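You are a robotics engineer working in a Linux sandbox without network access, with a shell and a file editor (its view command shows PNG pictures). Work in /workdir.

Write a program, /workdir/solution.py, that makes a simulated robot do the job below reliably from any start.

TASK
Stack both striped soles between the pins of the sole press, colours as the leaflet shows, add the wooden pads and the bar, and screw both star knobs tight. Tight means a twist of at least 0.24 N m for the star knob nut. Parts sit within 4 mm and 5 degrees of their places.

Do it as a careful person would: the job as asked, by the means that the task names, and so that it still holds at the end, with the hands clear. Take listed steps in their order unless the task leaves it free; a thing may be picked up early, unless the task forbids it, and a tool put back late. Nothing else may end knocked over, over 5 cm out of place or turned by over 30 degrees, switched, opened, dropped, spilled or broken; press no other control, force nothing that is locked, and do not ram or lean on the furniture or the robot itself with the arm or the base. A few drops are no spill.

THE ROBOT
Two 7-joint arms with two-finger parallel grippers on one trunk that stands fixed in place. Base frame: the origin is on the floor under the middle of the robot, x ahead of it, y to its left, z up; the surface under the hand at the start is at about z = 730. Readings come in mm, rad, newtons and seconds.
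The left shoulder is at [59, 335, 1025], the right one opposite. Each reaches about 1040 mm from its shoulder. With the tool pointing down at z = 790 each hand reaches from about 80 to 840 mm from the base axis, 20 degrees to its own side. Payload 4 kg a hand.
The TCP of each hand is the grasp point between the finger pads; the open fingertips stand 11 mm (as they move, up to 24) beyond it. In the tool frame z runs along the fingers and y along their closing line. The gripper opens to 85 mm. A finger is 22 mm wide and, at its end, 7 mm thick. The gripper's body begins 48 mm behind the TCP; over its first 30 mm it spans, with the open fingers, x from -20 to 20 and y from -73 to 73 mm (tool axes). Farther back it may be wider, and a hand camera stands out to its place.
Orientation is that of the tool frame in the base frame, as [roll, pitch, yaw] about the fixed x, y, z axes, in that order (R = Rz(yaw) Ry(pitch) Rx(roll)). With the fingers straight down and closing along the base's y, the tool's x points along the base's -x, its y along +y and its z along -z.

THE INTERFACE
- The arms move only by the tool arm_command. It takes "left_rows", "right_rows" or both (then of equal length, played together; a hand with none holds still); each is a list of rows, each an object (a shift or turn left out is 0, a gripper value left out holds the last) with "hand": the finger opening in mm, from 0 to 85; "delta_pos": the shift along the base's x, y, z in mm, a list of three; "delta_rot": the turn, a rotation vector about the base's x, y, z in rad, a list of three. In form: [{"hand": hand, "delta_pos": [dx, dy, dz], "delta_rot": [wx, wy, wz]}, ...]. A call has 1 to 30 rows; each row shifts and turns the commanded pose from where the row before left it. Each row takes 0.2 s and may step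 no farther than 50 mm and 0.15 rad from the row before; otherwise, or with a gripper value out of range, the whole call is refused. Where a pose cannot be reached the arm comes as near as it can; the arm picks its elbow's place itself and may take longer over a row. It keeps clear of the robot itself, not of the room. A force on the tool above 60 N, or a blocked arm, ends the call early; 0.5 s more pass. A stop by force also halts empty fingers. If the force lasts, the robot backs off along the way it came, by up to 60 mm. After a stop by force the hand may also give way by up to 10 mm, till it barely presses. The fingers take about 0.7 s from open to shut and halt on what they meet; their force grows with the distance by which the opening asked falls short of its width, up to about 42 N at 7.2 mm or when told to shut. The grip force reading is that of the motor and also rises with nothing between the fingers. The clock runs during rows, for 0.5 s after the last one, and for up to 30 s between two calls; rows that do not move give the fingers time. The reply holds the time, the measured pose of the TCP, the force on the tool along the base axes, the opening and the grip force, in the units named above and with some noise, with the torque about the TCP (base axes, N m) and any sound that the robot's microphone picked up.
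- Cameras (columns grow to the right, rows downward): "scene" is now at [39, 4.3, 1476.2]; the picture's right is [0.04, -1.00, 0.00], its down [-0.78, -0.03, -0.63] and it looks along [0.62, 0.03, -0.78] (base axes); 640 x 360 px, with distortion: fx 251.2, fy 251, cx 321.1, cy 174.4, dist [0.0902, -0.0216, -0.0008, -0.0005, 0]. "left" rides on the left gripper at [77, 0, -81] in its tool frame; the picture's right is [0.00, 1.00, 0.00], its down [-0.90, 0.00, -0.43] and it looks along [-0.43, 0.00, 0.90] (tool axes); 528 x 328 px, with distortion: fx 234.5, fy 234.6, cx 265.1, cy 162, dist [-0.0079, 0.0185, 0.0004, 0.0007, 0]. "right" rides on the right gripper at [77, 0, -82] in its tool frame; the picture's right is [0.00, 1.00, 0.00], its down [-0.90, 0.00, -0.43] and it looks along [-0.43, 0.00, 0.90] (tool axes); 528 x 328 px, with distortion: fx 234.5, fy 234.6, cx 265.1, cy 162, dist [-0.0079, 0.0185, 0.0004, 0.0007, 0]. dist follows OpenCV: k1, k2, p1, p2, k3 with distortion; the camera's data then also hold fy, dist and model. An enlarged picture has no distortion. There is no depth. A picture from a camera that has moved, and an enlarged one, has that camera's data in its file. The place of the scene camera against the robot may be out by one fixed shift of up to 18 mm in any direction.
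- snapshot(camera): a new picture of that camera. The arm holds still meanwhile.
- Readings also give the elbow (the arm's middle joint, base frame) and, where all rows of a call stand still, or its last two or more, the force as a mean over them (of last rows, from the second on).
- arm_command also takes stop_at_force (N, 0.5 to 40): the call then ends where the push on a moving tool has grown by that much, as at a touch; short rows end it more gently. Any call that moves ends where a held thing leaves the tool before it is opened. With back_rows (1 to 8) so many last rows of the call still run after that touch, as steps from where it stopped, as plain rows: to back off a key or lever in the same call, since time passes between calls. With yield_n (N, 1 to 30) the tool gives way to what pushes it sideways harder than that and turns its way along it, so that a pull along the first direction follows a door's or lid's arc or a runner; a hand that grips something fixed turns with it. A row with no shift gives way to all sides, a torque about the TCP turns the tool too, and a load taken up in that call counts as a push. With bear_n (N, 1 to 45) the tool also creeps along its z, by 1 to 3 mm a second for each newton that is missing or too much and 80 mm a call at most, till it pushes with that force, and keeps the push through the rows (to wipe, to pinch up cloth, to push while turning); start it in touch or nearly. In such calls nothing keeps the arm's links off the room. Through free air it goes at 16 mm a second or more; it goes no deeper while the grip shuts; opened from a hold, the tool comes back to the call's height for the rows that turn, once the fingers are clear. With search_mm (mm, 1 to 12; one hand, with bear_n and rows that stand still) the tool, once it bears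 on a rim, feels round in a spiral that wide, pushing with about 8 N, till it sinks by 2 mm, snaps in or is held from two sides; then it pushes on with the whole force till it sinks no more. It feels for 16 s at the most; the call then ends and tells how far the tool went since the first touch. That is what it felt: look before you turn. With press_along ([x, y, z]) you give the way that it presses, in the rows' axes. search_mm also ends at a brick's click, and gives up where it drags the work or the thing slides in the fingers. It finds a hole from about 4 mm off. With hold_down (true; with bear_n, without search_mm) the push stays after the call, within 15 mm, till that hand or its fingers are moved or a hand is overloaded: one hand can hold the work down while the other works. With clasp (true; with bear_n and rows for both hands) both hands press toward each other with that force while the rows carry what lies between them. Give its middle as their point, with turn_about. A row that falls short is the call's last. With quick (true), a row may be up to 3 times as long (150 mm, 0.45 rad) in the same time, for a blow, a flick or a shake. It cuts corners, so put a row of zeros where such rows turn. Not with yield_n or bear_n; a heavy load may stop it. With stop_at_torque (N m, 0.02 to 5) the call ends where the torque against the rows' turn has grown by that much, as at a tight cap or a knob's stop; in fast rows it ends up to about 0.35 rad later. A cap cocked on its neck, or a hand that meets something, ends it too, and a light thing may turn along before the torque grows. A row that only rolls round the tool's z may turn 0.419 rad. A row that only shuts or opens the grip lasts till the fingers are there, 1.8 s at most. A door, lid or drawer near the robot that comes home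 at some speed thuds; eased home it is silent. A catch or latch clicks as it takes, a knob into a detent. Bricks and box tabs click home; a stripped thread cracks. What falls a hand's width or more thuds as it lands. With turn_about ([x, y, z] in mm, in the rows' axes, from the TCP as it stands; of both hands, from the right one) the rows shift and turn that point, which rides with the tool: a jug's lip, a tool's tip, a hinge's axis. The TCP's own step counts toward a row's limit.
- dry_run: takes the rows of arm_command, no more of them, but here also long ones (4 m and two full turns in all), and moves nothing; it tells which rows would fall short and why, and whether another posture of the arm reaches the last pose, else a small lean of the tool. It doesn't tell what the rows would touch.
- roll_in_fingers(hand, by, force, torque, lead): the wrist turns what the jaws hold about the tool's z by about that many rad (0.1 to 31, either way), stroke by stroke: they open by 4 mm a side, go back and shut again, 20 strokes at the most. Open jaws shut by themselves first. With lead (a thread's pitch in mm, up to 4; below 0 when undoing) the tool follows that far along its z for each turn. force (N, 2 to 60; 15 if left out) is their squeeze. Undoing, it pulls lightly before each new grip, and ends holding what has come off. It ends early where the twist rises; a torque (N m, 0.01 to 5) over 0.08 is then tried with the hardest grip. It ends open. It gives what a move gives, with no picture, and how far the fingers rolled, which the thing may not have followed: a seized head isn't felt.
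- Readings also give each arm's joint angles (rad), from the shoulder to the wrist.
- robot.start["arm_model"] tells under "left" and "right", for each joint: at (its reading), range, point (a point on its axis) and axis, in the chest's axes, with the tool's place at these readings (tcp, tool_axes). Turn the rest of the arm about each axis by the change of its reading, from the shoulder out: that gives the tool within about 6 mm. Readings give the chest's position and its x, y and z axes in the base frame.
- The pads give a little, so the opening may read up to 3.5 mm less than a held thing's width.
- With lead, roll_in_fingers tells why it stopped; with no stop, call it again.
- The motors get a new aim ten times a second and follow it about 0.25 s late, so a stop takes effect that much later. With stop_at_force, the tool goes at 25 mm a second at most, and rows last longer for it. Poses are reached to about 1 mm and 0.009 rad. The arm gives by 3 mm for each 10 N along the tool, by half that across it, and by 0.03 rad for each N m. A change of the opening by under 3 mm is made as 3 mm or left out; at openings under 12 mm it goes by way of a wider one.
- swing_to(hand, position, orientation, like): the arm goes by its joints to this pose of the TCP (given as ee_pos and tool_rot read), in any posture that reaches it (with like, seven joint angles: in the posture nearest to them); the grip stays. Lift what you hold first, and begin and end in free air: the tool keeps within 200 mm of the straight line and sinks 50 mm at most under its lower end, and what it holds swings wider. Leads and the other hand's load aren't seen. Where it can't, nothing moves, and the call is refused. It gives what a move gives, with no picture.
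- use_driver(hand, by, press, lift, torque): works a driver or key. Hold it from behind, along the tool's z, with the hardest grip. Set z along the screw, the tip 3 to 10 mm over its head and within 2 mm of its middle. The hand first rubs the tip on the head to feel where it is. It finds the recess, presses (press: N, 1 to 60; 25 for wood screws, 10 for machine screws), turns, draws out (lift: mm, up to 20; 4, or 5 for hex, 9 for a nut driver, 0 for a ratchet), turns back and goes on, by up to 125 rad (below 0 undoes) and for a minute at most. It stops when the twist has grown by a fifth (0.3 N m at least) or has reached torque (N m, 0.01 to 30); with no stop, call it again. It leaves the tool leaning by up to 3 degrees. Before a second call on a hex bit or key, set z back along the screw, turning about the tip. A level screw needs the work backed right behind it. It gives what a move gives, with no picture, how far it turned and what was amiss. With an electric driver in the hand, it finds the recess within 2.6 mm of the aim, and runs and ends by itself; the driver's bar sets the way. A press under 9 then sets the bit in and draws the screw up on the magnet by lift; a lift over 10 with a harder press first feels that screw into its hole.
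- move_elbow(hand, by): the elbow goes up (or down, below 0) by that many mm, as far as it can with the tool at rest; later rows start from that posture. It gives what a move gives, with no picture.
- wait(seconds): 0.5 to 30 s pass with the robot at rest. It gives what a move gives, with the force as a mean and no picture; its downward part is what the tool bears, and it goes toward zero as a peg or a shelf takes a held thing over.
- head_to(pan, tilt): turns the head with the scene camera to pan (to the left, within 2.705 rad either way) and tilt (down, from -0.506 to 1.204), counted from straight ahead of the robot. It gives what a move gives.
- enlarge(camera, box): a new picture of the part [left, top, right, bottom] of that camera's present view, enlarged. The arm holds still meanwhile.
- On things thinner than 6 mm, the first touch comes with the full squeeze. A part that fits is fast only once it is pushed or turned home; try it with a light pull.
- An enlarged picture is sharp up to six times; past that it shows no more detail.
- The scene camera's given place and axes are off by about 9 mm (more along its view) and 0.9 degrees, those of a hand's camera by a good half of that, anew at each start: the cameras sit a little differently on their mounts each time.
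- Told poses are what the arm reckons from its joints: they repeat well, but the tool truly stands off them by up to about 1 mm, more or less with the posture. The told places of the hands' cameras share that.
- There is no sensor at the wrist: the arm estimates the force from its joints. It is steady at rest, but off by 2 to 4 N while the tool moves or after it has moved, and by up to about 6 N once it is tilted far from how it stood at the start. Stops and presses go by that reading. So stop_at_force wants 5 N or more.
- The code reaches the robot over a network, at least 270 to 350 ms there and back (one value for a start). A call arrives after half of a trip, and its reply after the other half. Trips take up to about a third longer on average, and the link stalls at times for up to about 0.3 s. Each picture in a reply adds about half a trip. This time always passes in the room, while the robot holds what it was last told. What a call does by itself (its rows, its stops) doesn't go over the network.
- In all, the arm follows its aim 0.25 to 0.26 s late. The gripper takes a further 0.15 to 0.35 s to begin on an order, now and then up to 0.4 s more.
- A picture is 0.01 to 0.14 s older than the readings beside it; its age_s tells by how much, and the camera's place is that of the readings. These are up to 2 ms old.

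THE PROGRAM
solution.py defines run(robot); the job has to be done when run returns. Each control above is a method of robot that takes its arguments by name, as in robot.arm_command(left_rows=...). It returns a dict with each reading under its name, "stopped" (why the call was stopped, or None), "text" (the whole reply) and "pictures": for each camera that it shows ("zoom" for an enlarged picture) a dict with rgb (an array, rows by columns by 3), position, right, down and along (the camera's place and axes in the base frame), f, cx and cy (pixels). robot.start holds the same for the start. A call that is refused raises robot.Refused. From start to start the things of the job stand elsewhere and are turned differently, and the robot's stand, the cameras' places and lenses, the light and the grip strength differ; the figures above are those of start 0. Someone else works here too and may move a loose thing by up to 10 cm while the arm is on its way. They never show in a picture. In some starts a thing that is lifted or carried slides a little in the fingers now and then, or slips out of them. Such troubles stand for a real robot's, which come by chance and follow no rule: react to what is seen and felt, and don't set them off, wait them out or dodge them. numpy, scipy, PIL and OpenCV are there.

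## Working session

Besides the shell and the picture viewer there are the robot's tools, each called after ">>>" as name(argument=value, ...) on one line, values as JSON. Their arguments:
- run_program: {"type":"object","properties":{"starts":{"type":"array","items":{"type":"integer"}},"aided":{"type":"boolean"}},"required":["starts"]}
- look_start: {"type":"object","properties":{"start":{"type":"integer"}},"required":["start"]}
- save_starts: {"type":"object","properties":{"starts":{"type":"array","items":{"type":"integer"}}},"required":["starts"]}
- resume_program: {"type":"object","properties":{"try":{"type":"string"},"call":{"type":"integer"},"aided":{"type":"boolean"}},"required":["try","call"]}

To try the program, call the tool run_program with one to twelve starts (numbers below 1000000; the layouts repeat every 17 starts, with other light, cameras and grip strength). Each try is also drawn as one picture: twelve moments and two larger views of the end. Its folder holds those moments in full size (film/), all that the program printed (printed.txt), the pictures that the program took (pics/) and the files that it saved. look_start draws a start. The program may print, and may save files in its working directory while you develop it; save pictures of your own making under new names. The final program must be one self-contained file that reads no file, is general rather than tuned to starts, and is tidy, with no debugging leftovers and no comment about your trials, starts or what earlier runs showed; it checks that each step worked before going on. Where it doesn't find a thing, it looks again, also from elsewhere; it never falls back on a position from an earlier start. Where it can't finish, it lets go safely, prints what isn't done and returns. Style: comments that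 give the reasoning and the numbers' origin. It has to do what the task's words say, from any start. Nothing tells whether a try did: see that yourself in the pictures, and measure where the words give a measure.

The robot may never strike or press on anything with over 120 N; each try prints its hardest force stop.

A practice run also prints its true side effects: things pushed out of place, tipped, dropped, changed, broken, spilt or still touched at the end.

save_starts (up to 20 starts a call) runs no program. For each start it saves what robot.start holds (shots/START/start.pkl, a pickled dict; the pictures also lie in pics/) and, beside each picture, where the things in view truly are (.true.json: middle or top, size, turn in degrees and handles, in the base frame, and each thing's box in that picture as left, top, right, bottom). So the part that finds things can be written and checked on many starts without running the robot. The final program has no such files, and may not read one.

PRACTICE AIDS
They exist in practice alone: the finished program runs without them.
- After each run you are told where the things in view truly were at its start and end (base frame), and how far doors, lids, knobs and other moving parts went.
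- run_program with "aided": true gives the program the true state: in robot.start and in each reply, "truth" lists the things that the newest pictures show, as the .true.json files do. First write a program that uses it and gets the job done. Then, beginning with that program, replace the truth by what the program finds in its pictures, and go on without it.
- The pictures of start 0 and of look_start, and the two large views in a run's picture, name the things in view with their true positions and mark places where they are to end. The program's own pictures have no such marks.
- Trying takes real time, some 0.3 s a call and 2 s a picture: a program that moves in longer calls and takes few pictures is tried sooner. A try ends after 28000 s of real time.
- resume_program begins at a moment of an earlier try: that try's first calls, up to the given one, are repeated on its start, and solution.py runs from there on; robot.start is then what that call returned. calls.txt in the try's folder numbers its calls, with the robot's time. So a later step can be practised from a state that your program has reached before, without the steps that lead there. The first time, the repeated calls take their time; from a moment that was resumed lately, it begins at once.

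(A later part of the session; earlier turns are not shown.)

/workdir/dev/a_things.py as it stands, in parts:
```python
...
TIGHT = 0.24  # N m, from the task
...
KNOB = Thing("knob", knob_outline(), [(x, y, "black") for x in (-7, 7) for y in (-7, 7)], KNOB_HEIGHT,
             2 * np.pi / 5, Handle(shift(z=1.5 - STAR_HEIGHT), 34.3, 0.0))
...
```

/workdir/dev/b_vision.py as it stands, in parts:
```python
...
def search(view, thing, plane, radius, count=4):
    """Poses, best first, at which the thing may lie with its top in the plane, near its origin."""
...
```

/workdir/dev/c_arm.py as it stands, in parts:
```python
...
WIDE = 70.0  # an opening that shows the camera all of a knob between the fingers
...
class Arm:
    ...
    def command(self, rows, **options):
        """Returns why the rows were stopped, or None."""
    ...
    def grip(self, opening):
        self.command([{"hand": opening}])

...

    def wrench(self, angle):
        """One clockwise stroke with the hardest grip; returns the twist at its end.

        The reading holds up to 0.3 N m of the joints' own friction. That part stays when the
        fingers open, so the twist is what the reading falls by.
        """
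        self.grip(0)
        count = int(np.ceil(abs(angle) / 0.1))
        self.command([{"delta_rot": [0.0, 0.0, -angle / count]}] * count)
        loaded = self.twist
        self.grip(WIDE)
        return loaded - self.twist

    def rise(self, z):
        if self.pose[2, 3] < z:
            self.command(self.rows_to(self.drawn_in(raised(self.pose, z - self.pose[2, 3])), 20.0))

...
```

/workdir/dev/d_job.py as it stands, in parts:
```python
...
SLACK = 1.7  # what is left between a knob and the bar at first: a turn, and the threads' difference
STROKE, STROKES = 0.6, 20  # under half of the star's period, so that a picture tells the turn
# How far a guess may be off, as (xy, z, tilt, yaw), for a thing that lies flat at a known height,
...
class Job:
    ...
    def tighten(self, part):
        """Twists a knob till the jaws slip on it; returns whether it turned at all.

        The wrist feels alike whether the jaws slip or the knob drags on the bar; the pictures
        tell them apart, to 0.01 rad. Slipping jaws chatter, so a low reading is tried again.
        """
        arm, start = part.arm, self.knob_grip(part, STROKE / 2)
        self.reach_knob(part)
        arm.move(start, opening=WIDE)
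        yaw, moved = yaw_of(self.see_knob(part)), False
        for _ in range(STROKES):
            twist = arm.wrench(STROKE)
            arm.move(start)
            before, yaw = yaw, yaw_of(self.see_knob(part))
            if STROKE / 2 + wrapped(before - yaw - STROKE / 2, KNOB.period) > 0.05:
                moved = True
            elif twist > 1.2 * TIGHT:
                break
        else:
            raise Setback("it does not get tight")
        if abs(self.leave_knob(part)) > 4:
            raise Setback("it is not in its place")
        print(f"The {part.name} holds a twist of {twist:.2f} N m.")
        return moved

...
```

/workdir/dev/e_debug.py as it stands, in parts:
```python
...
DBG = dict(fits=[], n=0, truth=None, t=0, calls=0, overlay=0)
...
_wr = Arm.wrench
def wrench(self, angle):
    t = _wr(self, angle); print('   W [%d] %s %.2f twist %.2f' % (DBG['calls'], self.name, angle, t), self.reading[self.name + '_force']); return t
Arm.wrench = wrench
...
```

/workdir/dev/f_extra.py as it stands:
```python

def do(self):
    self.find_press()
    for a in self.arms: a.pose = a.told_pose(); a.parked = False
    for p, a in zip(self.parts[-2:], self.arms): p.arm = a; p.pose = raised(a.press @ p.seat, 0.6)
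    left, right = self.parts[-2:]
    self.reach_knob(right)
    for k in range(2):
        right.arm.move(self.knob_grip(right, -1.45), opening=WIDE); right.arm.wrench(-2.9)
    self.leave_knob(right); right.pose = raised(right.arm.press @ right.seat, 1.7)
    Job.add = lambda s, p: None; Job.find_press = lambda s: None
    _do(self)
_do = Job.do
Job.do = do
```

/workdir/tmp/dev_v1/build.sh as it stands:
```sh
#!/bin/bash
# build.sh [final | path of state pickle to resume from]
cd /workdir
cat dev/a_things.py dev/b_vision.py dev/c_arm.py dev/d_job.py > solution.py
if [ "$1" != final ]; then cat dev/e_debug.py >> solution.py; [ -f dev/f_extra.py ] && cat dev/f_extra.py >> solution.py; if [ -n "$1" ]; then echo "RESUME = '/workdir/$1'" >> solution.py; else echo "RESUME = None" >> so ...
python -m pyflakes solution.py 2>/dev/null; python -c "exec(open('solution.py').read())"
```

```bash
cd /workdir; for n in 025 027 029; do grep -E "^S .*asked" runs/${n}_start16/printed.txt | sed -e 's/ z 8.*T start/ T/; s/ F .*//' | cut -c1-140; done | awk 'NR%1==0' | grep -v "=> -\?0.0[0-9] " | head -60
```

```text
S [404] left  asked   34 turned    8 total   283 (0.79) T 0.06 end 0.15 still -0.06 open -0.19 => 0.34 0.13 | gap 34.4 34.4 f 39.7
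S [417] right asked   34 turned    1 total     1 (0.00) T 0.16 end 0.78 still 0.63 open 0.10 => 0.68 0.53 | gap 34.4 34.8 f 39.2
S [423] right asked   34 turned    0 total     1 (0.00) T 0.22 end 0.82 still 0.20 open 0.25 => 0.57 -0.05 | gap 34.4 34.8 f 39.6
S [435] left  asked   34 turned    0 total   283 (0.79) T -0.26 end 0.25 still -0.16 open 0.01 => 0.24 -0.17 | gap 34.8 34.4 f 39.1
S [441] left  asked   34 turned    0 total   283 (0.79) T -0.05 end 0.13 still 0.14 open -0.11 => 0.24 0.25 | gap 34.8 34.4 f 39.9
S [453] right asked   34 turned    1 total     2 (0.01) T 0.36 end 1.02 still 0.96 open 0.32 => 0.70 0.64 | gap 34.4 34.8 f 39.9
S [459] right asked   34 turned    0 total     2 (0.01) T 0.01 end 0.85 still 0.48 open 0.20 => 0.65 0.28 | gap 34.4 34.8 f 40.4
S [471] left  asked   -9 turned    0 total   283 (0.79) T 0.28 end -0.47 still -0.45 open -0.12 => -0.35 -0.33 | gap 35.1 34.8 f 40.2
S [477] left  asked   -9 turned    0 total   283 (0.79) T 0.13 end -0.23 still 0.22 open 0.06 => -0.29 0.16 | gap 35.1 34.8 f 39.3
S [483] left  asked   -9 turned    0 total   283 (0.79) T 0.38 end -0.33 still 0.15 open 0.03 => -0.36 0.12 | gap 35.1 35.1 f 40.1
S [489] left  asked  -86 turned   -1 total   282 (0.78) T -0.06 end -0.41 still -0.08 open 0.02 => -0.43 -0.10 | gap 34.8 34.0 f 40.0
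S [501] right asked   -9 turned    0 total     2 (0.01) T 0.56 end -0.29 still 0.07 open 0.19 => -0.48 -0.12 | gap 34.8 35.1 f 39.7
S [507] right asked   -9 turned    0 total     2 (0.01) T 0.11 end -0.20 still -0.27 open 0.14 => -0.34 -0.41 | gap 34.8 35.1 f 40.0
S [513] right asked   -9 turned   -1 total     1 (0.00) T 0.16 end -0.27 still 0.35 open 0.24 => -0.51 0.11 | gap 34.8 35.1 f 39.8
S [519] right asked  -86 turned   -1 total     0 (0.00) T 0.19 end 0.05 still -0.01 open 0.26 => -0.21 -0.27 | gap 34.4 35.1 f 39.7
S [386] left  asked    9 turned    5 total   283 (0.79) T -0.12 end 0.37 still 0.32 open -0.06 => 0.43 0.38 | gap 35.1 35.1 f 39.7
S [392] left  asked    9 turned    0 total   283 (0.79) T 0.09 end 0.48 still 0.47 open 0.10 => 0.38 0.37 | gap 34.8 35.1 f 39.3
S [398] left  asked    9 turned    0 total   283 (0.79) T 0.34 end 0.51 still 0.33 open 0.09 => 0.42 0.24 | gap 34.8 35.1 f 39.2
S [404] left  asked    9 turned    0 total   283 (0.79) T -0.02 end 0.41 still 0.12 open -0.07 => 0.48 0.19 | gap 34.8 35.1 f 39.7
S [410] left  asked    9 turned    0 total   283 (0.79) T -0.16 end 0.55 still 0.19 open 0.09 => 0.46 0.10 | gap 34.8 35.1 f 39.1
S [416] left  asked   34 turned    0 total   283 (0.79) T 0.06 end 0.28 still 0.10 open -0.01 => 0.29 0.11 | gap 34.8 34.4 f 39.6
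S [429] right asked   -6 turned    0 total     0 (0.00) T -0.20 end -0.35 still 0.28 open 0.22 => -0.57 0.06 | gap 34.8 35.1 f 40.0
S [435] right asked  -11 turned   -1 total    -1 (-0.00) T 0.40 end -0.25 still 0.38 open 0.26 => -0.51 0.12 | gap 34.4 35.1 f 39.7
S [441] right asked  -34 turned    0 total    -1 (-0.00) T 0.68 end 0.07 still 0.66 open 0.25 => -0.18 0.41 | gap 35.1 34.8 f 40.0
S [447] right asked -138 turned   -1 total    -2 (-0.01) T 0.03 end -0.26 still 0.31 open 0.17 => -0.43 0.14 | gap 34.4 35.1 f 39.8
S [453] right asked -138 turned   -1 total    -3 (-0.01) T 0.24 end -0.24 still 0.01 open 0.23 => -0.47 -0.22 | gap 34.4 35.1 f 40.2
S [465] left  asked    6 turned    0 total   283 (0.79) T 0.12 end 0.39 still 0.17 open -0.06 => 0.45 0.23 | gap 35.1 35.1 f 38.8
S [471] left  asked    6 turned    0 total   283 (0.79) T -0.17 end 0.23 still 0.18 open -0.08 => 0.31 0.26 | gap 35.1 35.1 f 40.0
S [477] left  asked   -6 turned    0 total   283 (0.79) T 0.11 end -0.27 still -0.27 open -0.09 => -0.18 -0.18 | gap 35.1 35.1 f 39.6
S [483] left  asked  -11 turned    0 total   283 (0.79) T -0.51 end -0.11 still 0.07 open 0.08 => -0.19 -0.01 | gap 35.1 34.8 f 40.3
S [489] left  asked  -34 turned   -1 total   282 (0.78) T -0.27 end -0.66 still -0.30 open 0.00 => -0.66 -0.30 | gap 34.0 34.4 f 39.1
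S [401] left  asked   34 turned   15 total   246 (0.68) T 0.24 end 0.83 still 0.15 open 0.01 => 0.82 0.14 | gap 35.1 34.8 f 40.1
S [407] left  asked   34 turned    1 total   247 (0.69) T 0.18 end 0.48 still 0.19 open -0.06 => 0.54 0.25 | gap 34.4 34.8 f 39.5
S [413] left  asked   34 turned    1 total   248 (0.69) T -0.07 end 0.67 still 0.63 open -0.03 => 0.70 0.66 | gap 34.4 34.4 f 39.5
S [425] right asked   34 turned   33 total   -31 (-0.09) T 0.02 end 0.62 still 0.18 open 0.12 => 0.50 0.06 | gap 35.1 35.1 f 39.8
S [431] right asked   34 turned   31 total     0 (0.00) T 0.22 end 0.77 still 0.66 open 0.14 => 0.63 0.52 | gap 34.8 34.8 f 39.7
S [437] right asked   34 turned   16 total    16 (0.04) T 0.20 end 0.42 still -0.01 open 0.14 => 0.28 -0.15 | gap 34.8 34.8 f 39.9
S [443] right asked  -17 turned    0 total    16 (0.04) T 0.33 end -0.36 still -0.18 open 0.25 => -0.61 -0.43 | gap 35.1 34.4 f 39.5
S [455] left  asked   34 turned    0 total   248 (0.69) T -0.26 end 0.74 still 0.17 open -0.05 => 0.79 0.22 | gap 34.0 34.4 f 39.6
S [461] left  asked  -17 turned    0 total   248 (0.69) T -0.23 end -0.41 still -0.37 open -0.08 => -0.33 -0.29 | gap 34.4 35.1 f 39.5
```

```bash
cd /workdir; python - <<'EOF'
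p='dev/c_arm.py'; s=open(p).read()
a=s.index('    def wrench(self, angle):'); b=s.index('    def rise(self, z):')
s=s[:a]+'''    def wrench(self, angle):
        """One clockwise stroke with the hardest grip; returns the highest twist on its way.

        Slipping jaws bite more and less as the lobes pass, hence four readings. These hold up to
        0.3 N m of the joints' own friction, which is what remains when the fingers open.
        """
        self.grip(0)
        count, twists = int(abs(angle) / 0.4) + 1, []
        for _ in range(4):
            self.command([{"delta_rot": [0.0, 0.0, -angle / 4 / count]}] * count)
            twists.append(self.twist)
        self.grip(WIDE)
        return max(twists) - self.twist

'''+s[b:]
open(p,'w').write(s)
p='dev/d_job.py'; s=open(p).read()
s=s.replace("STROKE, STROKES = 0.6, 20  # under half of the star's period, so that a picture tells the turn","STROKE, STROKES = KNOB.period / 2, 16  # each stroke takes a lobe past one of the jaws")
s=s.replace("""        tell them apart, to 0.01 rad. Slipping jaws chatter, so a low reading is tried again.
""","""        tell them apart, to 0.01 rad. The twist is read to 0.05 N m.
""").replace("elif twist > 1.2 * TIGHT:","elif twist > TIGHT + 0.05:")
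open(p,'w').write(s)
p='dev/e_debug.py'; s=open(p).read()
s=s.replace("""    t = _wr(self, angle); print('   W [%d] %s %.2f twist %.2f' % (DBG['calls'], self.name, angle, t), self.reading[self.name + '_force']); return t""",
"""    log = []; cmd = self.command
    def c(rows, **k): r = cmd(rows, **k); log.append((round(self.twist, 2), self.gap, self.reading[self.name + '_finger_force'])); return r
    self.command = c
    try: t = _wr(self, angle)
    finally: del self.command
    print('   W [%d] %s %.2f twist %.2f' % (DBG['calls'], self.name, angle, t), [x[0] for x in log], [x[1] for x in log[:-1]], log[-2][2]); return t""")
open(p,'w').write(s)
EOF
mv dev/f_extra.py tmp/f_extra_030.py; dev/build.sh
```

```text
(no output)
```

>>> run_program(starts=[4,2,3,6], aided=true)

```text
start 4: the program ran to its end; ended at 1382 s after 478 calls; force stops 0; side effects: none; picture: runs/031_start4/film.png
truly, at the start (base frame, mm): black sole layer middle [726.0, 336.0, 745.0], turned 84.0 degrees; orange sole layer middle [557.0, 443.0, 745.0], turned 84.0 degrees; white sole layer middle [716.0, 248.0, 745.0], turned 84.0 degrees; blue sole layer middle [537.0, 269.0, 745.0], turned 84.0 degrees; yellow sole layer middle [736.0, 423.0, 745.0], turned 84.0 degrees; pressure pad middle [547.0, 356.0, 749.0], turned 84.0 degrees; black sole layer middle [543.0, -303.0, 745.0], turned -82.0 degrees; orange sole layer middle [734.0, -364.0, 745.0], turned -82.0 degrees; white sole layer middle [531.0, -216.0, 745.0], turned -82.0 degrees; blue sole layer middle [722.0, -277.0, 745.0], turned -82.0 degrees; yellow sole layer middle [556.0, -390.0, 745.0], turned -82.0 degrees; pressure pad middle [709.0, -190.0, 749.0], turned -82.0 degrees; press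 bar middle [775.0, 51.0, 737.0], turned -83.0 degrees; star knob nut middle [500.0, 37.0, 740.0], turned 106.0 degrees; star knob nut middle [478.0, -25.0, 740.0], turned 39.0 degrees; slatted rest middle [637.0, 346.0, 736.0], turned -96.0 degrees
truly, at the end (base frame, mm): black sole layer middle [650.0, 78.0, 745.0], turned 91.0 degrees; orange sole layer middle [650.0, 78.0, 751.0], turned 90.0 degrees; white sole layer middle [650.0, 78.0, 757.0], turned 90.0 degrees; blue sole layer middle [650.0, 78.0, 763.0], turned 90.0 degrees; yellow sole layer middle [650.0, 78.0, 769.0], turned 90.0 degrees; pressure pad middle [651.0, 78.0, 779.0], turned 90.0 degrees; white sole layer middle [649.0, -18.0, 757.0], turned -90.0 degrees; blue sole layer middle [649.0, -18.0, 763.0], turned -90.0 degrees; pressure pad middle [649.0, -18.0, 778.0], turned -90.0 degrees; press bar middle [650.0, 30.0, 793.0], turned -90.0 degrees; star knob nut middle [650.0, 146.0, 810.0], turned -21.0 degrees; star knob nut middle [650.0, -86.0, 810.0], turned 96.0 degrees; header card middle [645.0, -558.0, 805.0], turned 0.0 degrees; one-slot divider middle [645.0, -593.0, 755.0], turned 0.0 degrees; three-slot divider middle [645.0, -631.0, 755.0], turned 0.0 degrees; card stand middle [645.0, -631.0, 741.0], turned -90.0 degrees
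ack', [650.0, 78.0, 745.0], 91.0, 180), ('orange', [650.0, 78.0, 751.0], 90.0, 180), ('white', [650.0, 78.0, 757.0], 90.0, 180), ('blue', [650.0, 78.0, 763.0], 90.0, 180), ('yellow', [650.0, 78.0, 769.0], 90.0, 180), ('pressure', [651.0, 78.0, 779.0], 90.0, 180), ('black', [650.0, -17.0, 745.0], -90.0, 0), ('orange', [650.0, -18.0, 751.0], -91.0, 0), ('white', [649.0, -18.0, 757.0], -90.0, 0), ('blue', [649.0, -18.0, 763.0], -90.0, 0), ('yellow', [650.0, -17.0, 768.0], -90.0, 0), ('pressure', [649.0, -18.0, 778.0], -90.0, 0), ('press', [650.0, 30.0, 793.0], -90.0, 0), ('star', [650.0, 146.0, 810.0], -21.0, 0), ('star', [650.0, -86.0, 810.0], 96.0, 0)]
                                                                                                                                                                                                       
                                                                                                                                                                                                       
                                                                                                                                                                                                       
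                                                                                                                                                                                                       
                                                                                                                                                                                                       
                                                                                                                                                                                                       
                                                                                                                                                                                                       
                                                                                                                                                                                                       
                                                                                                                                                                                                       
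END calls 478 t 1381.2 cpu 43.971338763

start 2: the program ran to its end; ended at 1338 s after 465 calls; force stops 0; side effects: none; picture: runs/031_start2/film.png
truly, at the start (base frame, mm): black sole layer middle [671.0, 278.0, 745.0], turned 89.0 degrees; orange sole layer middle [493.0, 370.0, 745.0], turned 89.0 degrees; white sole layer middle [669.0, 190.0, 745.0], turned 89.0 degrees; blue sole layer middle [489.0, 194.0, 745.0], turned 89.0 degrees; yellow sole layer middle [673.0, 366.0, 745.0], turned 89.0 degrees; pressure pad middle [491.0, 282.0, 749.0], turned 89.0 degrees; black sole layer middle [502.0, -336.0, 745.0], turned -95.0 degrees; orange sole layer middle [673.0, -440.0, 745.0], turned -95.0 degrees; white sole layer middle [510.0, -248.0, 745.0], turned -95.0 degrees; blue sole layer middle [681.0, -352.0, 745.0], turned -95.0 degrees; yellow sole layer middle [494.0, -423.0, 745.0], turned -95.0 degrees; pressure pad middle [689.0, -264.0, 749.0], turned -95.0 degrees; press bar middle [740.0, -6.0, 737.0], turned -99.0 degrees; star knob nut middle [487.0, -148.0, 740.0], turned 59.0 degrees; star knob nut middle [473.0, -13.0, 740.0], turned -129.0 degrees; slatted rest middle [581.0, 280.0, 736.0], turned -91.0 degrees
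truly, at the end (base frame, mm): black sole layer middle [599.0, 28.0, 745.0], turned 91.0 degrees; orange sole layer middle [600.0, 28.0, 751.0], turned 91.0 degrees; white sole layer middle [599.0, 28.0, 757.0], turned 91.0 degrees; blue sole layer middle [599.0, 28.0, 763.0], turned 90.0 degrees; yellow sole layer middle [600.0, 27.0, 769.0], turned 91.0 degrees; pressure pad middle [600.0, 28.0, 779.0], turned 90.0 degrees; white sole layer middle [599.0, -68.0, 757.0], turned -91.0 degrees; blue sole layer middle [599.0, -68.0, 763.0], turned -91.0 degrees; pressure pad middle [600.0, -68.0, 778.0], turned -90.0 degrees; press bar middle [600.0, -20.0, 793.0], turned -91.0 degrees; star knob nut middle [600.0, -136.0, 810.0], turned 111.0 degrees; star knob nut middle [600.0, 96.0, 810.0], turned 127.0 degrees; header card middle [595.0, -608.0, 805.0], turned 0.0 degrees; one-slot divider middle [595.0, -643.0, 755.0], turned 0.0 degrees; slatted rest middle [592.0, -344.0, 736.0], turned -95.0 degrees; three-slot divider middle [595.0, -681.0, 755.0], turned 0.0 degrees
k', [599.0, 28.0, 745.0], 91.0, 180), ('orange', [600.0, 28.0, 751.0], 91.0, 180), ('white', [599.0, 28.0, 757.0], 91.0, 180), ('blue', [599.0, 28.0, 763.0], 90.0, 180), ('yellow', [600.0, 27.0, 769.0], 91.0, 180), ('pressure', [600.0, 28.0, 779.0], 90.0, 180), ('black', [600.0, -67.0, 745.0], -90.0, 0), ('orange', [600.0, -68.0, 751.0], -90.0, 0), ('white', [599.0, -68.0, 757.0], -91.0, 0), ('blue', [599.0, -68.0, 763.0], -91.0, 0), ('yellow', [600.0, -68.0, 768.0], -91.0, 0), ('pressure', [600.0, -68.0, 778.0], -90.0, 0), ('press', [600.0, -20.0, 793.0], -91.0, 0), ('star', [600.0, -136.0, 810.0], 111.0, 0), ('star', [600.0, 96.0, 810.0], 127.0, 0)]
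                                                                                                                                                                                                       
                                                                                                                                                                                                       
                                                                                                                                                                                                       
                                                                                                                                                                                                       
                                                                                                                                                                                                       
                                                                                                                                                                                                       
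                                                                                                                                                                                                       
                                                                                                                                                                                                       
                                                                                                                                                                                                       
END calls 465 t 1337.0 cpu 34.880126661

start 3: the program ran to its end; ended at 1374 s after 467 calls; force stops 0; side effects: none; picture: runs/031_start3/film.png
truly, at the start (base frame, mm): black sole layer middle [666.0, 221.0, 745.0], turned 84.0 degrees; orange sole layer middle [496.0, 327.0, 745.0], turned 84.0 degrees; white sole layer middle [657.0, 133.0, 745.0], turned 84.0 degrees; blue sole layer middle [478.0, 151.0, 745.0], turned 84.0 degrees; yellow sole layer middle [675.0, 308.0, 745.0], turned 84.0 degrees; pressure pad middle [487.0, 239.0, 749.0], turned 84.0 degrees; black sole layer middle [493.0, -410.0, 745.0], turned -83.0 degrees; orange sole layer middle [682.0, -475.0, 745.0], turned -83.0 degrees; white sole layer middle [482.0, -322.0, 745.0], turned -83.0 degrees; blue sole layer middle [672.0, -388.0, 745.0], turned -83.0 degrees; yellow sole layer middle [504.0, -497.0, 745.0], turned -83.0 degrees; pressure pad middle [661.0, -300.0, 749.0], turned -83.0 degrees; press bar middle [704.0, -69.0, 737.0], turned -94.0 degrees; star knob nut middle [423.0, -32.0, 740.0], turned 17.0 degrees; star knob nut middle [394.0, -151.0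, 740.0], turned 153.0 degrees; slatted rest middle [583.0, -399.0, 736.0], turned -83.0 degrees
truly, at the end (base frame, mm): black sole layer middle [550.0, -22.0, 745.0], turned 91.0 degrees; orange sole layer middle [550.0, -22.0, 751.0], turned 91.0 degrees; white sole layer middle [549.0, -22.0, 757.0], turned 91.0 degrees; blue sole layer middle [549.0, -22.0, 763.0], turned 91.0 degrees; yellow sole layer middle [550.0, -22.0, 769.0], turned 90.0 degrees; pressure pad middle [549.0, -23.0, 779.0], turned 90.0 degrees; black sole layer middle [550.0, -118.0, 745.0], turned -91.0 degrees; orange sole layer middle [550.0, -117.0, 751.0], turned -91.0 degrees; white sole layer middle [549.0, -117.0, 757.0], turned -90.0 degrees; blue sole layer middle [550.0, -117.0, 763.0], turned -91.0 degrees; pressure pad middle [550.0, -117.0, 779.0], turned -90.0 degrees; press bar middle [550.0, -70.0, 793.0], turned -90.0 degrees; star knob nut middle [550.0, -186.0, 810.0], turned 78.0 degrees; star knob nut middle [550.0, 46.0, 810.0], turned 48.0 degrees; header card middle [545.0, -658.0, 805.0], turned 0.0 degrees; slatted rest middle [583.0, -399.0, 736.0], turned -83.0 degrees
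, -22.0, 745.0], 91.0, 180), ('orange', [550.0, -22.0, 751.0], 91.0, 180), ('white', [549.0, -22.0, 757.0], 91.0, 180), ('blue', [549.0, -22.0, 763.0], 91.0, 180), ('yellow', [550.0, -22.0, 769.0], 90.0, 180), ('pressure', [549.0, -23.0, 779.0], 90.0, 180), ('black', [550.0, -118.0, 745.0], -91.0, 0), ('orange', [550.0, -117.0, 751.0], -91.0, 0), ('white', [549.0, -117.0, 757.0], -90.0, 0), ('blue', [550.0, -117.0, 763.0], -91.0, 0), ('yellow', [550.0, -118.0, 769.0], -91.0, 0), ('pressure', [550.0, -117.0, 779.0], -90.0, 0), ('press', [550.0, -70.0, 793.0], -90.0, 0), ('star', [550.0, -186.0, 810.0], 78.0, 0), ('star', [550.0, 46.0, 810.0], 48.0, 0)]
                                                                                                                                                                                                       
                                                                                                                                                                                                       
                                                                                                                                                                                                       
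                                                                                                                                                                                                       
                                                                                                                                                                                                       
                                                                                                                                                                                                       
                                                                                                                                                                                                       
                                                                                                                                                                                                       
                                                                                                                                                                                                       
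END calls 467 t 1373.4 cpu 35.203331781

start 6: the program ran to its end; ended at 1319 s after 478 calls; force stops 0; side effects: none; picture: runs/031_start6/film.png
truly, at the start (base frame, mm): black sole layer middle [672.0, 359.0, 745.0], turned 91.0 degrees; orange sole layer middle [491.0, 445.0, 745.0], turned 91.0 degrees; white sole layer middle [673.0, 271.0, 745.0], turned 91.0 degrees; blue sole layer middle [493.0, 269.0, 745.0], turned 91.0 degrees; yellow sole layer middle [671.0, 447.0, 745.0], turned 91.0 degrees; pressure pad middle [492.0, 357.0, 749.0], turned 91.0 degrees; black sole layer middle [575.0, -291.0, 745.0], turned -81.0 degrees; orange sole layer middle [766.0, -351.0, 745.0], turned -81.0 degrees; white sole layer middle [562.0, -204.0, 745.0], turned -81.0 degrees; blue sole layer middle [753.0, -264.0, 745.0], turned -81.0 degrees; yellow sole layer middle [588.0, -378.0, 745.0], turned -81.0 degrees; pressure pad middle [740.0, -177.0, 749.0], turned -81.0 degrees; press bar middle [758.0, 47.0, 737.0], turned -86.0 degrees; star knob nut middle [469.0, 116.0, 740.0], turned 111.0 degrees; star knob nut middle [482.0, 6.0, 740.0], turned -178.0 degrees; slatted rest middle [664.0, -278.0, 736.0], turned -81.0 degrees
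truly, at the end (base frame, mm): black sole layer middle [600.0, 77.0, 745.0], turned 91.0 degrees; orange sole layer middle [600.0, 78.0, 751.0], turned 91.0 degrees; white sole layer middle [600.0, 77.0, 757.0], turned 91.0 degrees; blue sole layer middle [600.0, 77.0, 763.0], turned 91.0 degrees; yellow sole layer middle [599.0, 78.0, 769.0], turned 91.0 degrees; pressure pad middle [600.0, 78.0, 779.0], turned 90.0 degrees; black sole layer middle [600.0, -17.0, 745.0], turned -90.0 degrees; orange sole layer middle [599.0, -18.0, 751.0], turned -91.0 degrees; white sole layer middle [599.0, -18.0, 757.0], turned -90.0 degrees; blue sole layer middle [599.0, -18.0, 763.0], turned -91.0 degrees; pressure pad middle [600.0, -17.0, 779.0], turned -90.0 degrees; press bar middle [600.0, 31.0, 793.0], turned -90.0 degrees; star knob nut middle [600.0, 146.0, 810.0], turned 39.0 degrees; star knob nut middle [600.0, -86.0, 810.0], turned -85.0 degrees; header card middle [595.0, -558.0, 805.0], turned 0.0 degrees; one-slot divider middle [595.0, -593.0, 755.0], turned 0.0 degrees
lack', [600.0, 77.0, 745.0], 91.0, 180), ('orange', [600.0, 78.0, 751.0], 91.0, 180), ('white', [600.0, 77.0, 757.0], 91.0, 180), ('blue', [600.0, 77.0, 763.0], 91.0, 180), ('yellow', [599.0, 78.0, 769.0], 91.0, 180), ('pressure', [600.0, 78.0, 779.0], 90.0, 180), ('black', [600.0, -17.0, 745.0], -90.0, 0), ('orange', [599.0, -18.0, 751.0], -91.0, 0), ('white', [599.0, -18.0, 757.0], -90.0, 0), ('blue', [599.0, -18.0, 763.0], -91.0, 0), ('yellow', [600.0, -17.0, 769.0], -90.0, 0), ('pressure', [600.0, -17.0, 779.0], -90.0, 0), ('press', [600.0, 31.0, 793.0], -90.0, 0), ('star', [600.0, 146.0, 810.0], 39.0, 0), ('star', [600.0, -86.0, 810.0], -85.0, 0)]
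                                                                                                                                                                                                       
                                                                                                                                                                                                       
                                                                                                                                                                                                       
                                                                                                                                                                                                       
                                                                                                                                                                                                       
                                                                                                                                                                                                       
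                                                                                                                                                                                                       
                                                                                                                                                                                                       
                                                                                                                                                                                                       
END calls 478 t 1318.6 cpu 35.17327076
```

```bash
cd /workdir; cat > dev/knobs.sh <<'EOF'
#!/bin/bash
# compact log of the knob stage of a run folder
grep -E "^   K |^   W |ROLL|^The |^Not|^Stop|Trace|Error" $1/printed.txt | python -c "
import sys,re
out=[]
for l in sys.stdin:
    if 'ROLL' in l:
        m=re.search(r\"'hand': '(.).*'force': (\d+).*'stopped': (None|'[^']*'), 't.*rolled': ([-\d.]+).*?\} \[[^,]*,[^,]*, ([\d.]+)\", l); st=m[3]
        out.append('R%s%s:%.2f%s@%s'%(m[1],m[2],float(m[4]),'' if st=='None' else '!' if 'twist' in st else st,m[5][1:]))
    elif l.startswith('   K'):
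        m=re.search(r'sup ([\d.]+) n(\d+) yaw ([\d.]+).*seat \[(.*?)\]',l); out.append('K%s(%s)'%(m[3],m[1][1:]+('' if m[2]=='1' else 'n'+m[2])+' z'+m[4].split()[2]))
    elif l.startswith('   W'):
        m=re.search(r'(left|right) ([-\d.]+) twist ([-\d.]+).* ([\d.]+)$',l); out.append('W%s%s=%s'%(m[1][0],'-' if m[2][0]=='-' else '',m[3])); f=m[4]
    else: out.append('\n  >> '+l.strip()[:150]+'\n')
print(' '.join(out))
try: print('grip force',f)
except NameError: pass
"
EOF
chmod +x dev/knobs.sh; for d in runs/031_*; do echo "### $d"; dev/knobs.sh $d; done
```

```text
### runs/031_start2
Rl15:15.71@37.9 Rl15:12.39@36.1 Rl15:2.06@36.3 K1.1(.89 z3.5) Rr15:16.06@38.4 Rr15:12.57@37.4 Rr15:1.54@37.4 K5.9(.98 z1.8) Rl6:8.81@32.0 Rl6:1.59!@31.4 Rl6:0.02!@31.7 Rl6:0.02!@31.9 Wl-=0.06 K66.7(.96 z1.4) Rr6:5.78!@33.8 Rr6:0.00!@33.9 Rr6:0.00!@33.9 K17.3(.98 z1.) K66.7(.98 z1.3) Wl=0.71 K56.0(.96 z1.) Wl=0.65 K55.1(.97 z1.2) K54.8(.96 z1.2) 
  >> The left knob holds a twist of 0.65 N m.
 K17.1(.95 z0.9) Wr=0.74 K67.2(.92 z1.) Wr=0.54 K44.6(.94 z0.6) Wr=0.61 K39.3(.99 z0.5) Wr=0.63 K38.3(.98 z0.6) K38.0(.98 z0.9) 
  >> The right knob holds a twist of 0.63 N m.
 K55.1(.96 z1.3) Wl=0.75 K54.5(.97 z1.2) K54.1(.97 z1.5) 
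  >> The left knob holds a twist of 0.75 N m.
 
  >> Not done: nothing

grip force 39.3
### runs/031_start3
Rl15:15.88@38.0 Rl15:12.57@35.5 Rl15:1.71@35.5 K2.3(.93 z2.7) Rr15:15.88@37.3 Rr15:12.57@35.7 Rr15:1.71@35.7 K71.3(.91 z2.4) Rl6:10.46!@32.5 Rl6:0.02!@32.5 Rl6:0.00!@32.7 Wl-=0.10 K60.2(.95 z1.3) Rr6:5.18!@35.2 Rr6:0.00!@35.3 Rr6:0.00!@35.3 K43.0(.87 z1.4) K60.2(.96 z1.) Wl=0.41 K48.6(.96 z1.1) Wl=0.67 K48.2(.96 z1.1) K48.1(.95 z1.4) 
  >> The left knob holds a twist of 0.67 N m.
 K43.0(.89 z1.1) Wr=0.46 K25.1(.89 z0.8) Wr=0.52 K14.1(.90 z0.8) Wr=0.52 K6.6(.95 z0.7) Wr=0.45 K5.8(.94 z1.) K5.8(.96 z1.1) 
  >> The right knob holds a twist of 0.45 N m.
 K48.3(.96 z1.2) Wl=0.39 K48.1(.96 z1.2) K47.9(.92 z1.3) 
  >> The left knob holds a twist of 0.39 N m.
 
  >> Not done: nothing

grip force 25.0
### runs/031_start4

  >> The bar: the left arm did not arrive (stopped in row 6 (left hand): the held thing left the tool; the commanded pose is now the measured one).
 
  >> The left knob: it is not where it was.
 Rl15:15.36@39.1 Rl15:12.57@37.2 Rl15:2.23@36.6 K70.2(.92 z3.) Rr15:15.18@40.5 Rr15:12.57@41.2 Rr15:2.41@34.8 K71.2(.89 z3.4) Rl6:10.24!@32.8 Rl6:0.02!@32.9 Rl6:0.02!@33.0 Wl-=0.00 K53.2(.91 z1.3) Rr6:4.52!@33.9 Rr6:0.12!@33.9 Rr6:0.00!@33.8 K59.6(.84 z1.8) K53.0(.95 z1.1) Wl=0.46 K50.4(.93 z1.1) K50.4(.95 z1.4) 
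  >> The left knob holds a twist of 0.46 N m.
 K59.8(.94 z1.5) Wr=0.29 K37.7(.99 z1.4) Wr=0.33 K27.7(.98 z1.3) Wr=0.53 K24.6(.95 z1.) Wr=0.37 K24.0(.95 z1.4) K24.1(.95 z1.4) 
  >> The right knob holds a twist of 0.37 N m.
 K50.6(.93 z1.2) Wl=0.32 K50.2(.93 z1.1) K50.2(.95 z1.4) 
  >> The left knob holds a twist of 0.32 N m.
 
  >> Not done: nothing

grip force 20.1
### runs/031_start6
Rl15:16.41@38.1 Rl15:12.39@36.2 Rl15:1.36@36.2 K70.2(.90 z3.5) Rr15:16.06@38.4 Rr15:12.57@36.8 Rr15:1.54@36.8 K0.2(.94 z1.4) Rl6:10.26!@30.3 Rl6:0.00!@30.4 Rl6:0.00!@30.5 Wl-=0.08 K55.5(.94 z2.1) Rr6:5.01!@34.5 Rr6:0.00!@34.5 Rr6:0.02!@34.5 K48.9(.95 z0.6) K55.4(.96 z1.6) Wl=0.51 K42.4(.94 z1.6) Wl=0.83 K39.5(.93 z2.1) Wl=0.78 K38.9(.92 z1.8) K39.0(.91 z2.) 
  >> The left knob holds a twist of 0.78 N m.
 K48.5(.90 z0.6) Wr=0.54 K23.6(.92 z0.7) Wr=0.62 K6.2(.88 z0.6) Wr=0.68 K59.6(.92 z0.4) Wr=0.68 K58.5(.93 z0.6) K58.7(.91 z0.6) 
  >> The right knob holds a twist of 0.68 N m.
 K38.9(.91 z1.7) Wl=0.41 K38.5(.90 z1.7) K38.5(.91 z1.9) 
  >> The left knob holds a twist of 0.41 N m.
 
  >> Not done: nothing

grip force 35.8
```

```bash
cd /workdir; mkdir -p keep; cp dev/[a-e]_*.py keep/
```

```text
(no output)
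```

>>> run_program(starts=[18,22,24,25,27,28,29,30,31,32], aided=true)

```text
start 18: the program ran to its end; ended at 1353 s after 466 calls; force stops 0; side effects: none; picture: runs/032_start18/film.png
truly, at the start (base frame, mm): black sole layer middle [772.0, 235.0, 745.0], turned 82.0 degrees; orange sole layer middle [605.0, 346.0, 745.0], turned 82.0 degrees; white sole layer middle [760.0, 147.0, 745.0], turned 82.0 degrees; blue sole layer middle [582.0, 172.0, 745.0], turned 82.0 degrees; yellow sole layer middle [784.0, 322.0, 745.0], turned 82.0 degrees; pressure pad middle [594.0, 259.0, 749.0], turned 82.0 degrees; black sole layer middle [546.0, -394.0, 745.0], turned -81.0 degrees; orange sole layer middle [737.0, -455.0, 745.0], turned -81.0 degrees; white sole layer middle [533.0, -307.0, 745.0], turned -81.0 degrees; blue sole layer middle [724.0, -368.0, 745.0], turned -81.0 degrees; yellow sole layer middle [559.0, -481.0, 745.0], turned -81.0 degrees; pressure pad middle [711.0, -281.0, 749.0], turned -81.0 degrees; press bar middle [781.0, -55.0, 737.0], turned -98.0 degrees; star knob nut middle [537.0, -70.0, 740.0], turned 99.0 degrees; star knob nut middle [475.0, -178.0, 740.0], turned 154.0 degrees; slatted rest middle [636.0, -381.0, 736.0], turned -81.0 degrees
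truly, at the end (base frame, mm): black sole layer middle [649.0, -22.0, 745.0], turned 91.0 degrees; orange sole layer middle [650.0, -22.0, 751.0], turned 91.0 degrees; white sole layer middle [649.0, -22.0, 757.0], turned 91.0 degrees; blue sole layer middle [650.0, -23.0, 763.0], turned 91.0 degrees; yellow sole layer middle [649.0, -22.0, 769.0], turned 90.0 degrees; pressure pad middle [650.0, -22.0, 779.0], turned 90.0 degrees; white sole layer middle [650.0, -118.0, 757.0], turned -91.0 degrees; blue sole layer middle [650.0, -118.0, 763.0], turned -91.0 degrees; pressure pad middle [650.0, -117.0, 779.0], turned -90.0 degrees; press bar middle [650.0, -70.0, 793.0], turned -90.0 degrees; star knob nut middle [650.0, -186.0, 810.0], turned 54.0 degrees; star knob nut middle [650.0, 46.0, 810.0], turned 38.0 degrees; header card middle [645.0, -658.0, 805.0], turned 0.0 degrees; slatted rest middle [636.0, -381.0, 736.0], turned -81.0 degrees; one-slot divider middle [645.0, -693.0, 755.0], turned 0.0 degrees; three-slot divider middle [645.0, -731.0, 755.0], turned 0.0 degrees
, -22.0, 745.0], 91.0, 180), ('orange', [650.0, -22.0, 751.0], 91.0, 180), ('white', [649.0, -22.0, 757.0], 91.0, 180), ('blue', [650.0, -23.0, 763.0], 91.0, 180), ('yellow', [649.0, -22.0, 769.0], 90.0, 180), ('pressure', [650.0, -22.0, 779.0], 90.0, 180), ('black', [649.0, -118.0, 745.0], -90.0, 0), ('orange', [649.0, -118.0, 751.0], -91.0, 0), ('white', [650.0, -118.0, 757.0], -91.0, 0), ('blue', [650.0, -118.0, 763.0], -91.0, 0), ('yellow', [649.0, -118.0, 769.0], -91.0, 0), ('pressure', [650.0, -117.0, 779.0], -90.0, 0), ('press', [650.0, -70.0, 793.0], -90.0, 0), ('star', [650.0, -186.0, 810.0], 54.0, 0), ('star', [650.0, 46.0, 810.0], 38.0, 0)]
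                                                                                                                                                                                                       
                                                                                                                                                                                                       
                                                                                                                                                                                                       
                                                                                                                                                                                                       
                                                                                                                                                                                                       
                                                                                                                                                                                                       
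                                                                                                                                                                                                       
                                                                                                                                                                                                       
                                                                                                                                                                                                       
END calls 466 t 1352.7 cpu 36.409077663

start 22: the program ran to its end; ended at 1415 s after 470 calls; force stops 0; side effects: none; picture: runs/032_start22/film.png
truly, at the start (base frame, mm): black sole layer middle [755.0, 349.0, 745.0], turned 85.0 degrees; orange sole layer middle [583.0, 452.0, 745.0], turned 85.0 degrees; white sole layer middle [747.0, 261.0, 745.0], turned 85.0 degrees; blue sole layer middle [568.0, 276.0, 745.0], turned 85.0 degrees; yellow sole layer middle [762.0, 437.0, 745.0], turned 85.0 degrees; pressure pad middle [575.0, 364.0, 749.0], turned 85.0 degrees; black sole layer middle [576.0, -282.0, 745.0], turned -80.0 degrees; orange sole layer middle [769.0, -338.0, 745.0], turned -80.0 degrees; white sole layer middle [561.0, -196.0, 745.0], turned -80.0 degrees; blue sole layer middle [754.0, -251.0, 745.0], turned -80.0 degrees; yellow sole layer middle [591.0, -369.0, 745.0], turned -80.0 degrees; pressure pad middle [736.0, -143.0, 749.0], turned 100.0 degrees; press bar middle [794.0, 51.0, 737.0], turned -83.0 degrees; star knob nut middle [532.0, -59.0, 740.0], turned 135.0 degrees; star knob nut middle [487.0, 98.0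, 740.0], turned -101.0 degrees; slatted rest middle [665.0, -267.0, 736.0], turned -80.0 degrees
truly, at the end (base frame, mm): black sole layer middle [650.0, 78.0, 745.0], turned 90.0 degrees; orange sole layer middle [650.0, 77.0, 751.0], turned 90.0 degrees; white sole layer middle [650.0, 77.0, 757.0], turned 90.0 degrees; blue sole layer middle [650.0, 77.0, 763.0], turned 91.0 degrees; yellow sole layer middle [650.0, 78.0, 769.0], turned 91.0 degrees; pressure pad middle [651.0, 78.0, 779.0], turned 90.0 degrees; black sole layer middle [649.0, -18.0, 745.0], turned -91.0 degrees; orange sole layer middle [650.0, -17.0, 751.0], turned -90.0 degrees; white sole layer middle [649.0, -18.0, 757.0], turned -90.0 degrees; blue sole layer middle [650.0, -18.0, 763.0], turned -91.0 degrees; yellow sole layer middle [649.0, -18.0, 769.0], turned -90.0 degrees; pressure pad middle [649.0, -17.0, 779.0], turned -90.0 degrees; press bar middle [650.0, 30.0, 793.0], turned -90.0 degrees; star knob nut middle [650.0, -86.0, 810.0], turned -150.0 degrees; star knob nut middle [650.0, 146.0, 810.0], turned -180.0 degrees; header card middle [645.0, -558.0, 805.0], turned 0.0 degrees
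k', [650.0, 78.0, 745.0], 90.0, 180), ('orange', [650.0, 77.0, 751.0], 90.0, 180), ('white', [650.0, 77.0, 757.0], 90.0, 180), ('blue', [650.0, 77.0, 763.0], 91.0, 180), ('yellow', [650.0, 78.0, 769.0], 91.0, 180), ('pressure', [651.0, 78.0, 779.0], 90.0, 180), ('black', [649.0, -18.0, 745.0], -91.0, 0), ('orange', [650.0, -17.0, 751.0], -90.0, 0), ('white', [649.0, -18.0, 757.0], -90.0, 0), ('blue', [650.0, -18.0, 763.0], -91.0, 0), ('yellow', [649.0, -18.0, 769.0], -90.0, 0), ('pressure', [649.0, -17.0, 779.0], -90.0, 0), ('press', [650.0, 30.0, 793.0], -90.0, 0), ('star', [650.0, -86.0, 810.0], -150.0, 0), ('star', [650.0, 146.0, 810.0], -180.0, 0)]
                                                                                                                                                                                                       
                                                                                                                                                                                                       
                                                                                                                                                                                                       
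                                                                                                                                                                                                       
                                                                                                                                                                                                       
                                                                                                                                                                                                       
                                                                                                                                                                                                       
                                                                                                                                                                                                       
                                                                                                                                                                                                       
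END calls 470 t 1414.6 cpu 36.08158345

start 24: the program ran to its end; ended at 760 s after 350 calls; force stops 0; side effects: none; picture: runs/032_start24/film.png
truly, at the start (base frame, mm): black sole layer middle [633.0, 175.0, 745.0], turned 88.0 degrees; orange sole layer middle [456.0, 269.0, 745.0], turned 88.0 degrees; white sole layer middle [629.0, 87.0, 745.0], turned 88.0 degrees; blue sole layer middle [450.0, 93.0, 745.0], turned 88.0 degrees; yellow sole layer middle [636.0, 263.0, 745.0], turned 88.0 degrees; pressure pad middle [453.0, 181.0, 749.0], turned 88.0 degrees; black sole layer middle [441.0, -429.0, 745.0], turned -90.0 degrees; orange sole layer middle [620.0, -518.0, 745.0], turned -90.0 degrees; white sole layer middle [441.0, -341.0, 745.0], turned -90.0 degrees; blue sole layer middle [621.0, -430.0, 745.0], turned -90.0 degrees; yellow sole layer middle [440.0, -517.0, 745.0], turned -90.0 degrees; pressure pad middle [621.0, -342.0, 749.0], turned -90.0 degrees; press bar middle [683.0, -113.0, 737.0], turned -92.0 degrees; star knob nut middle [368.0, -224.0, 740.0], turned -84.0 degrees; star knob nut middle [436.0, -134.0, 740.0], turned 39.0 degrees; slatted rest middle [543.0, 178.0, 736.0], turned -92.0 degrees
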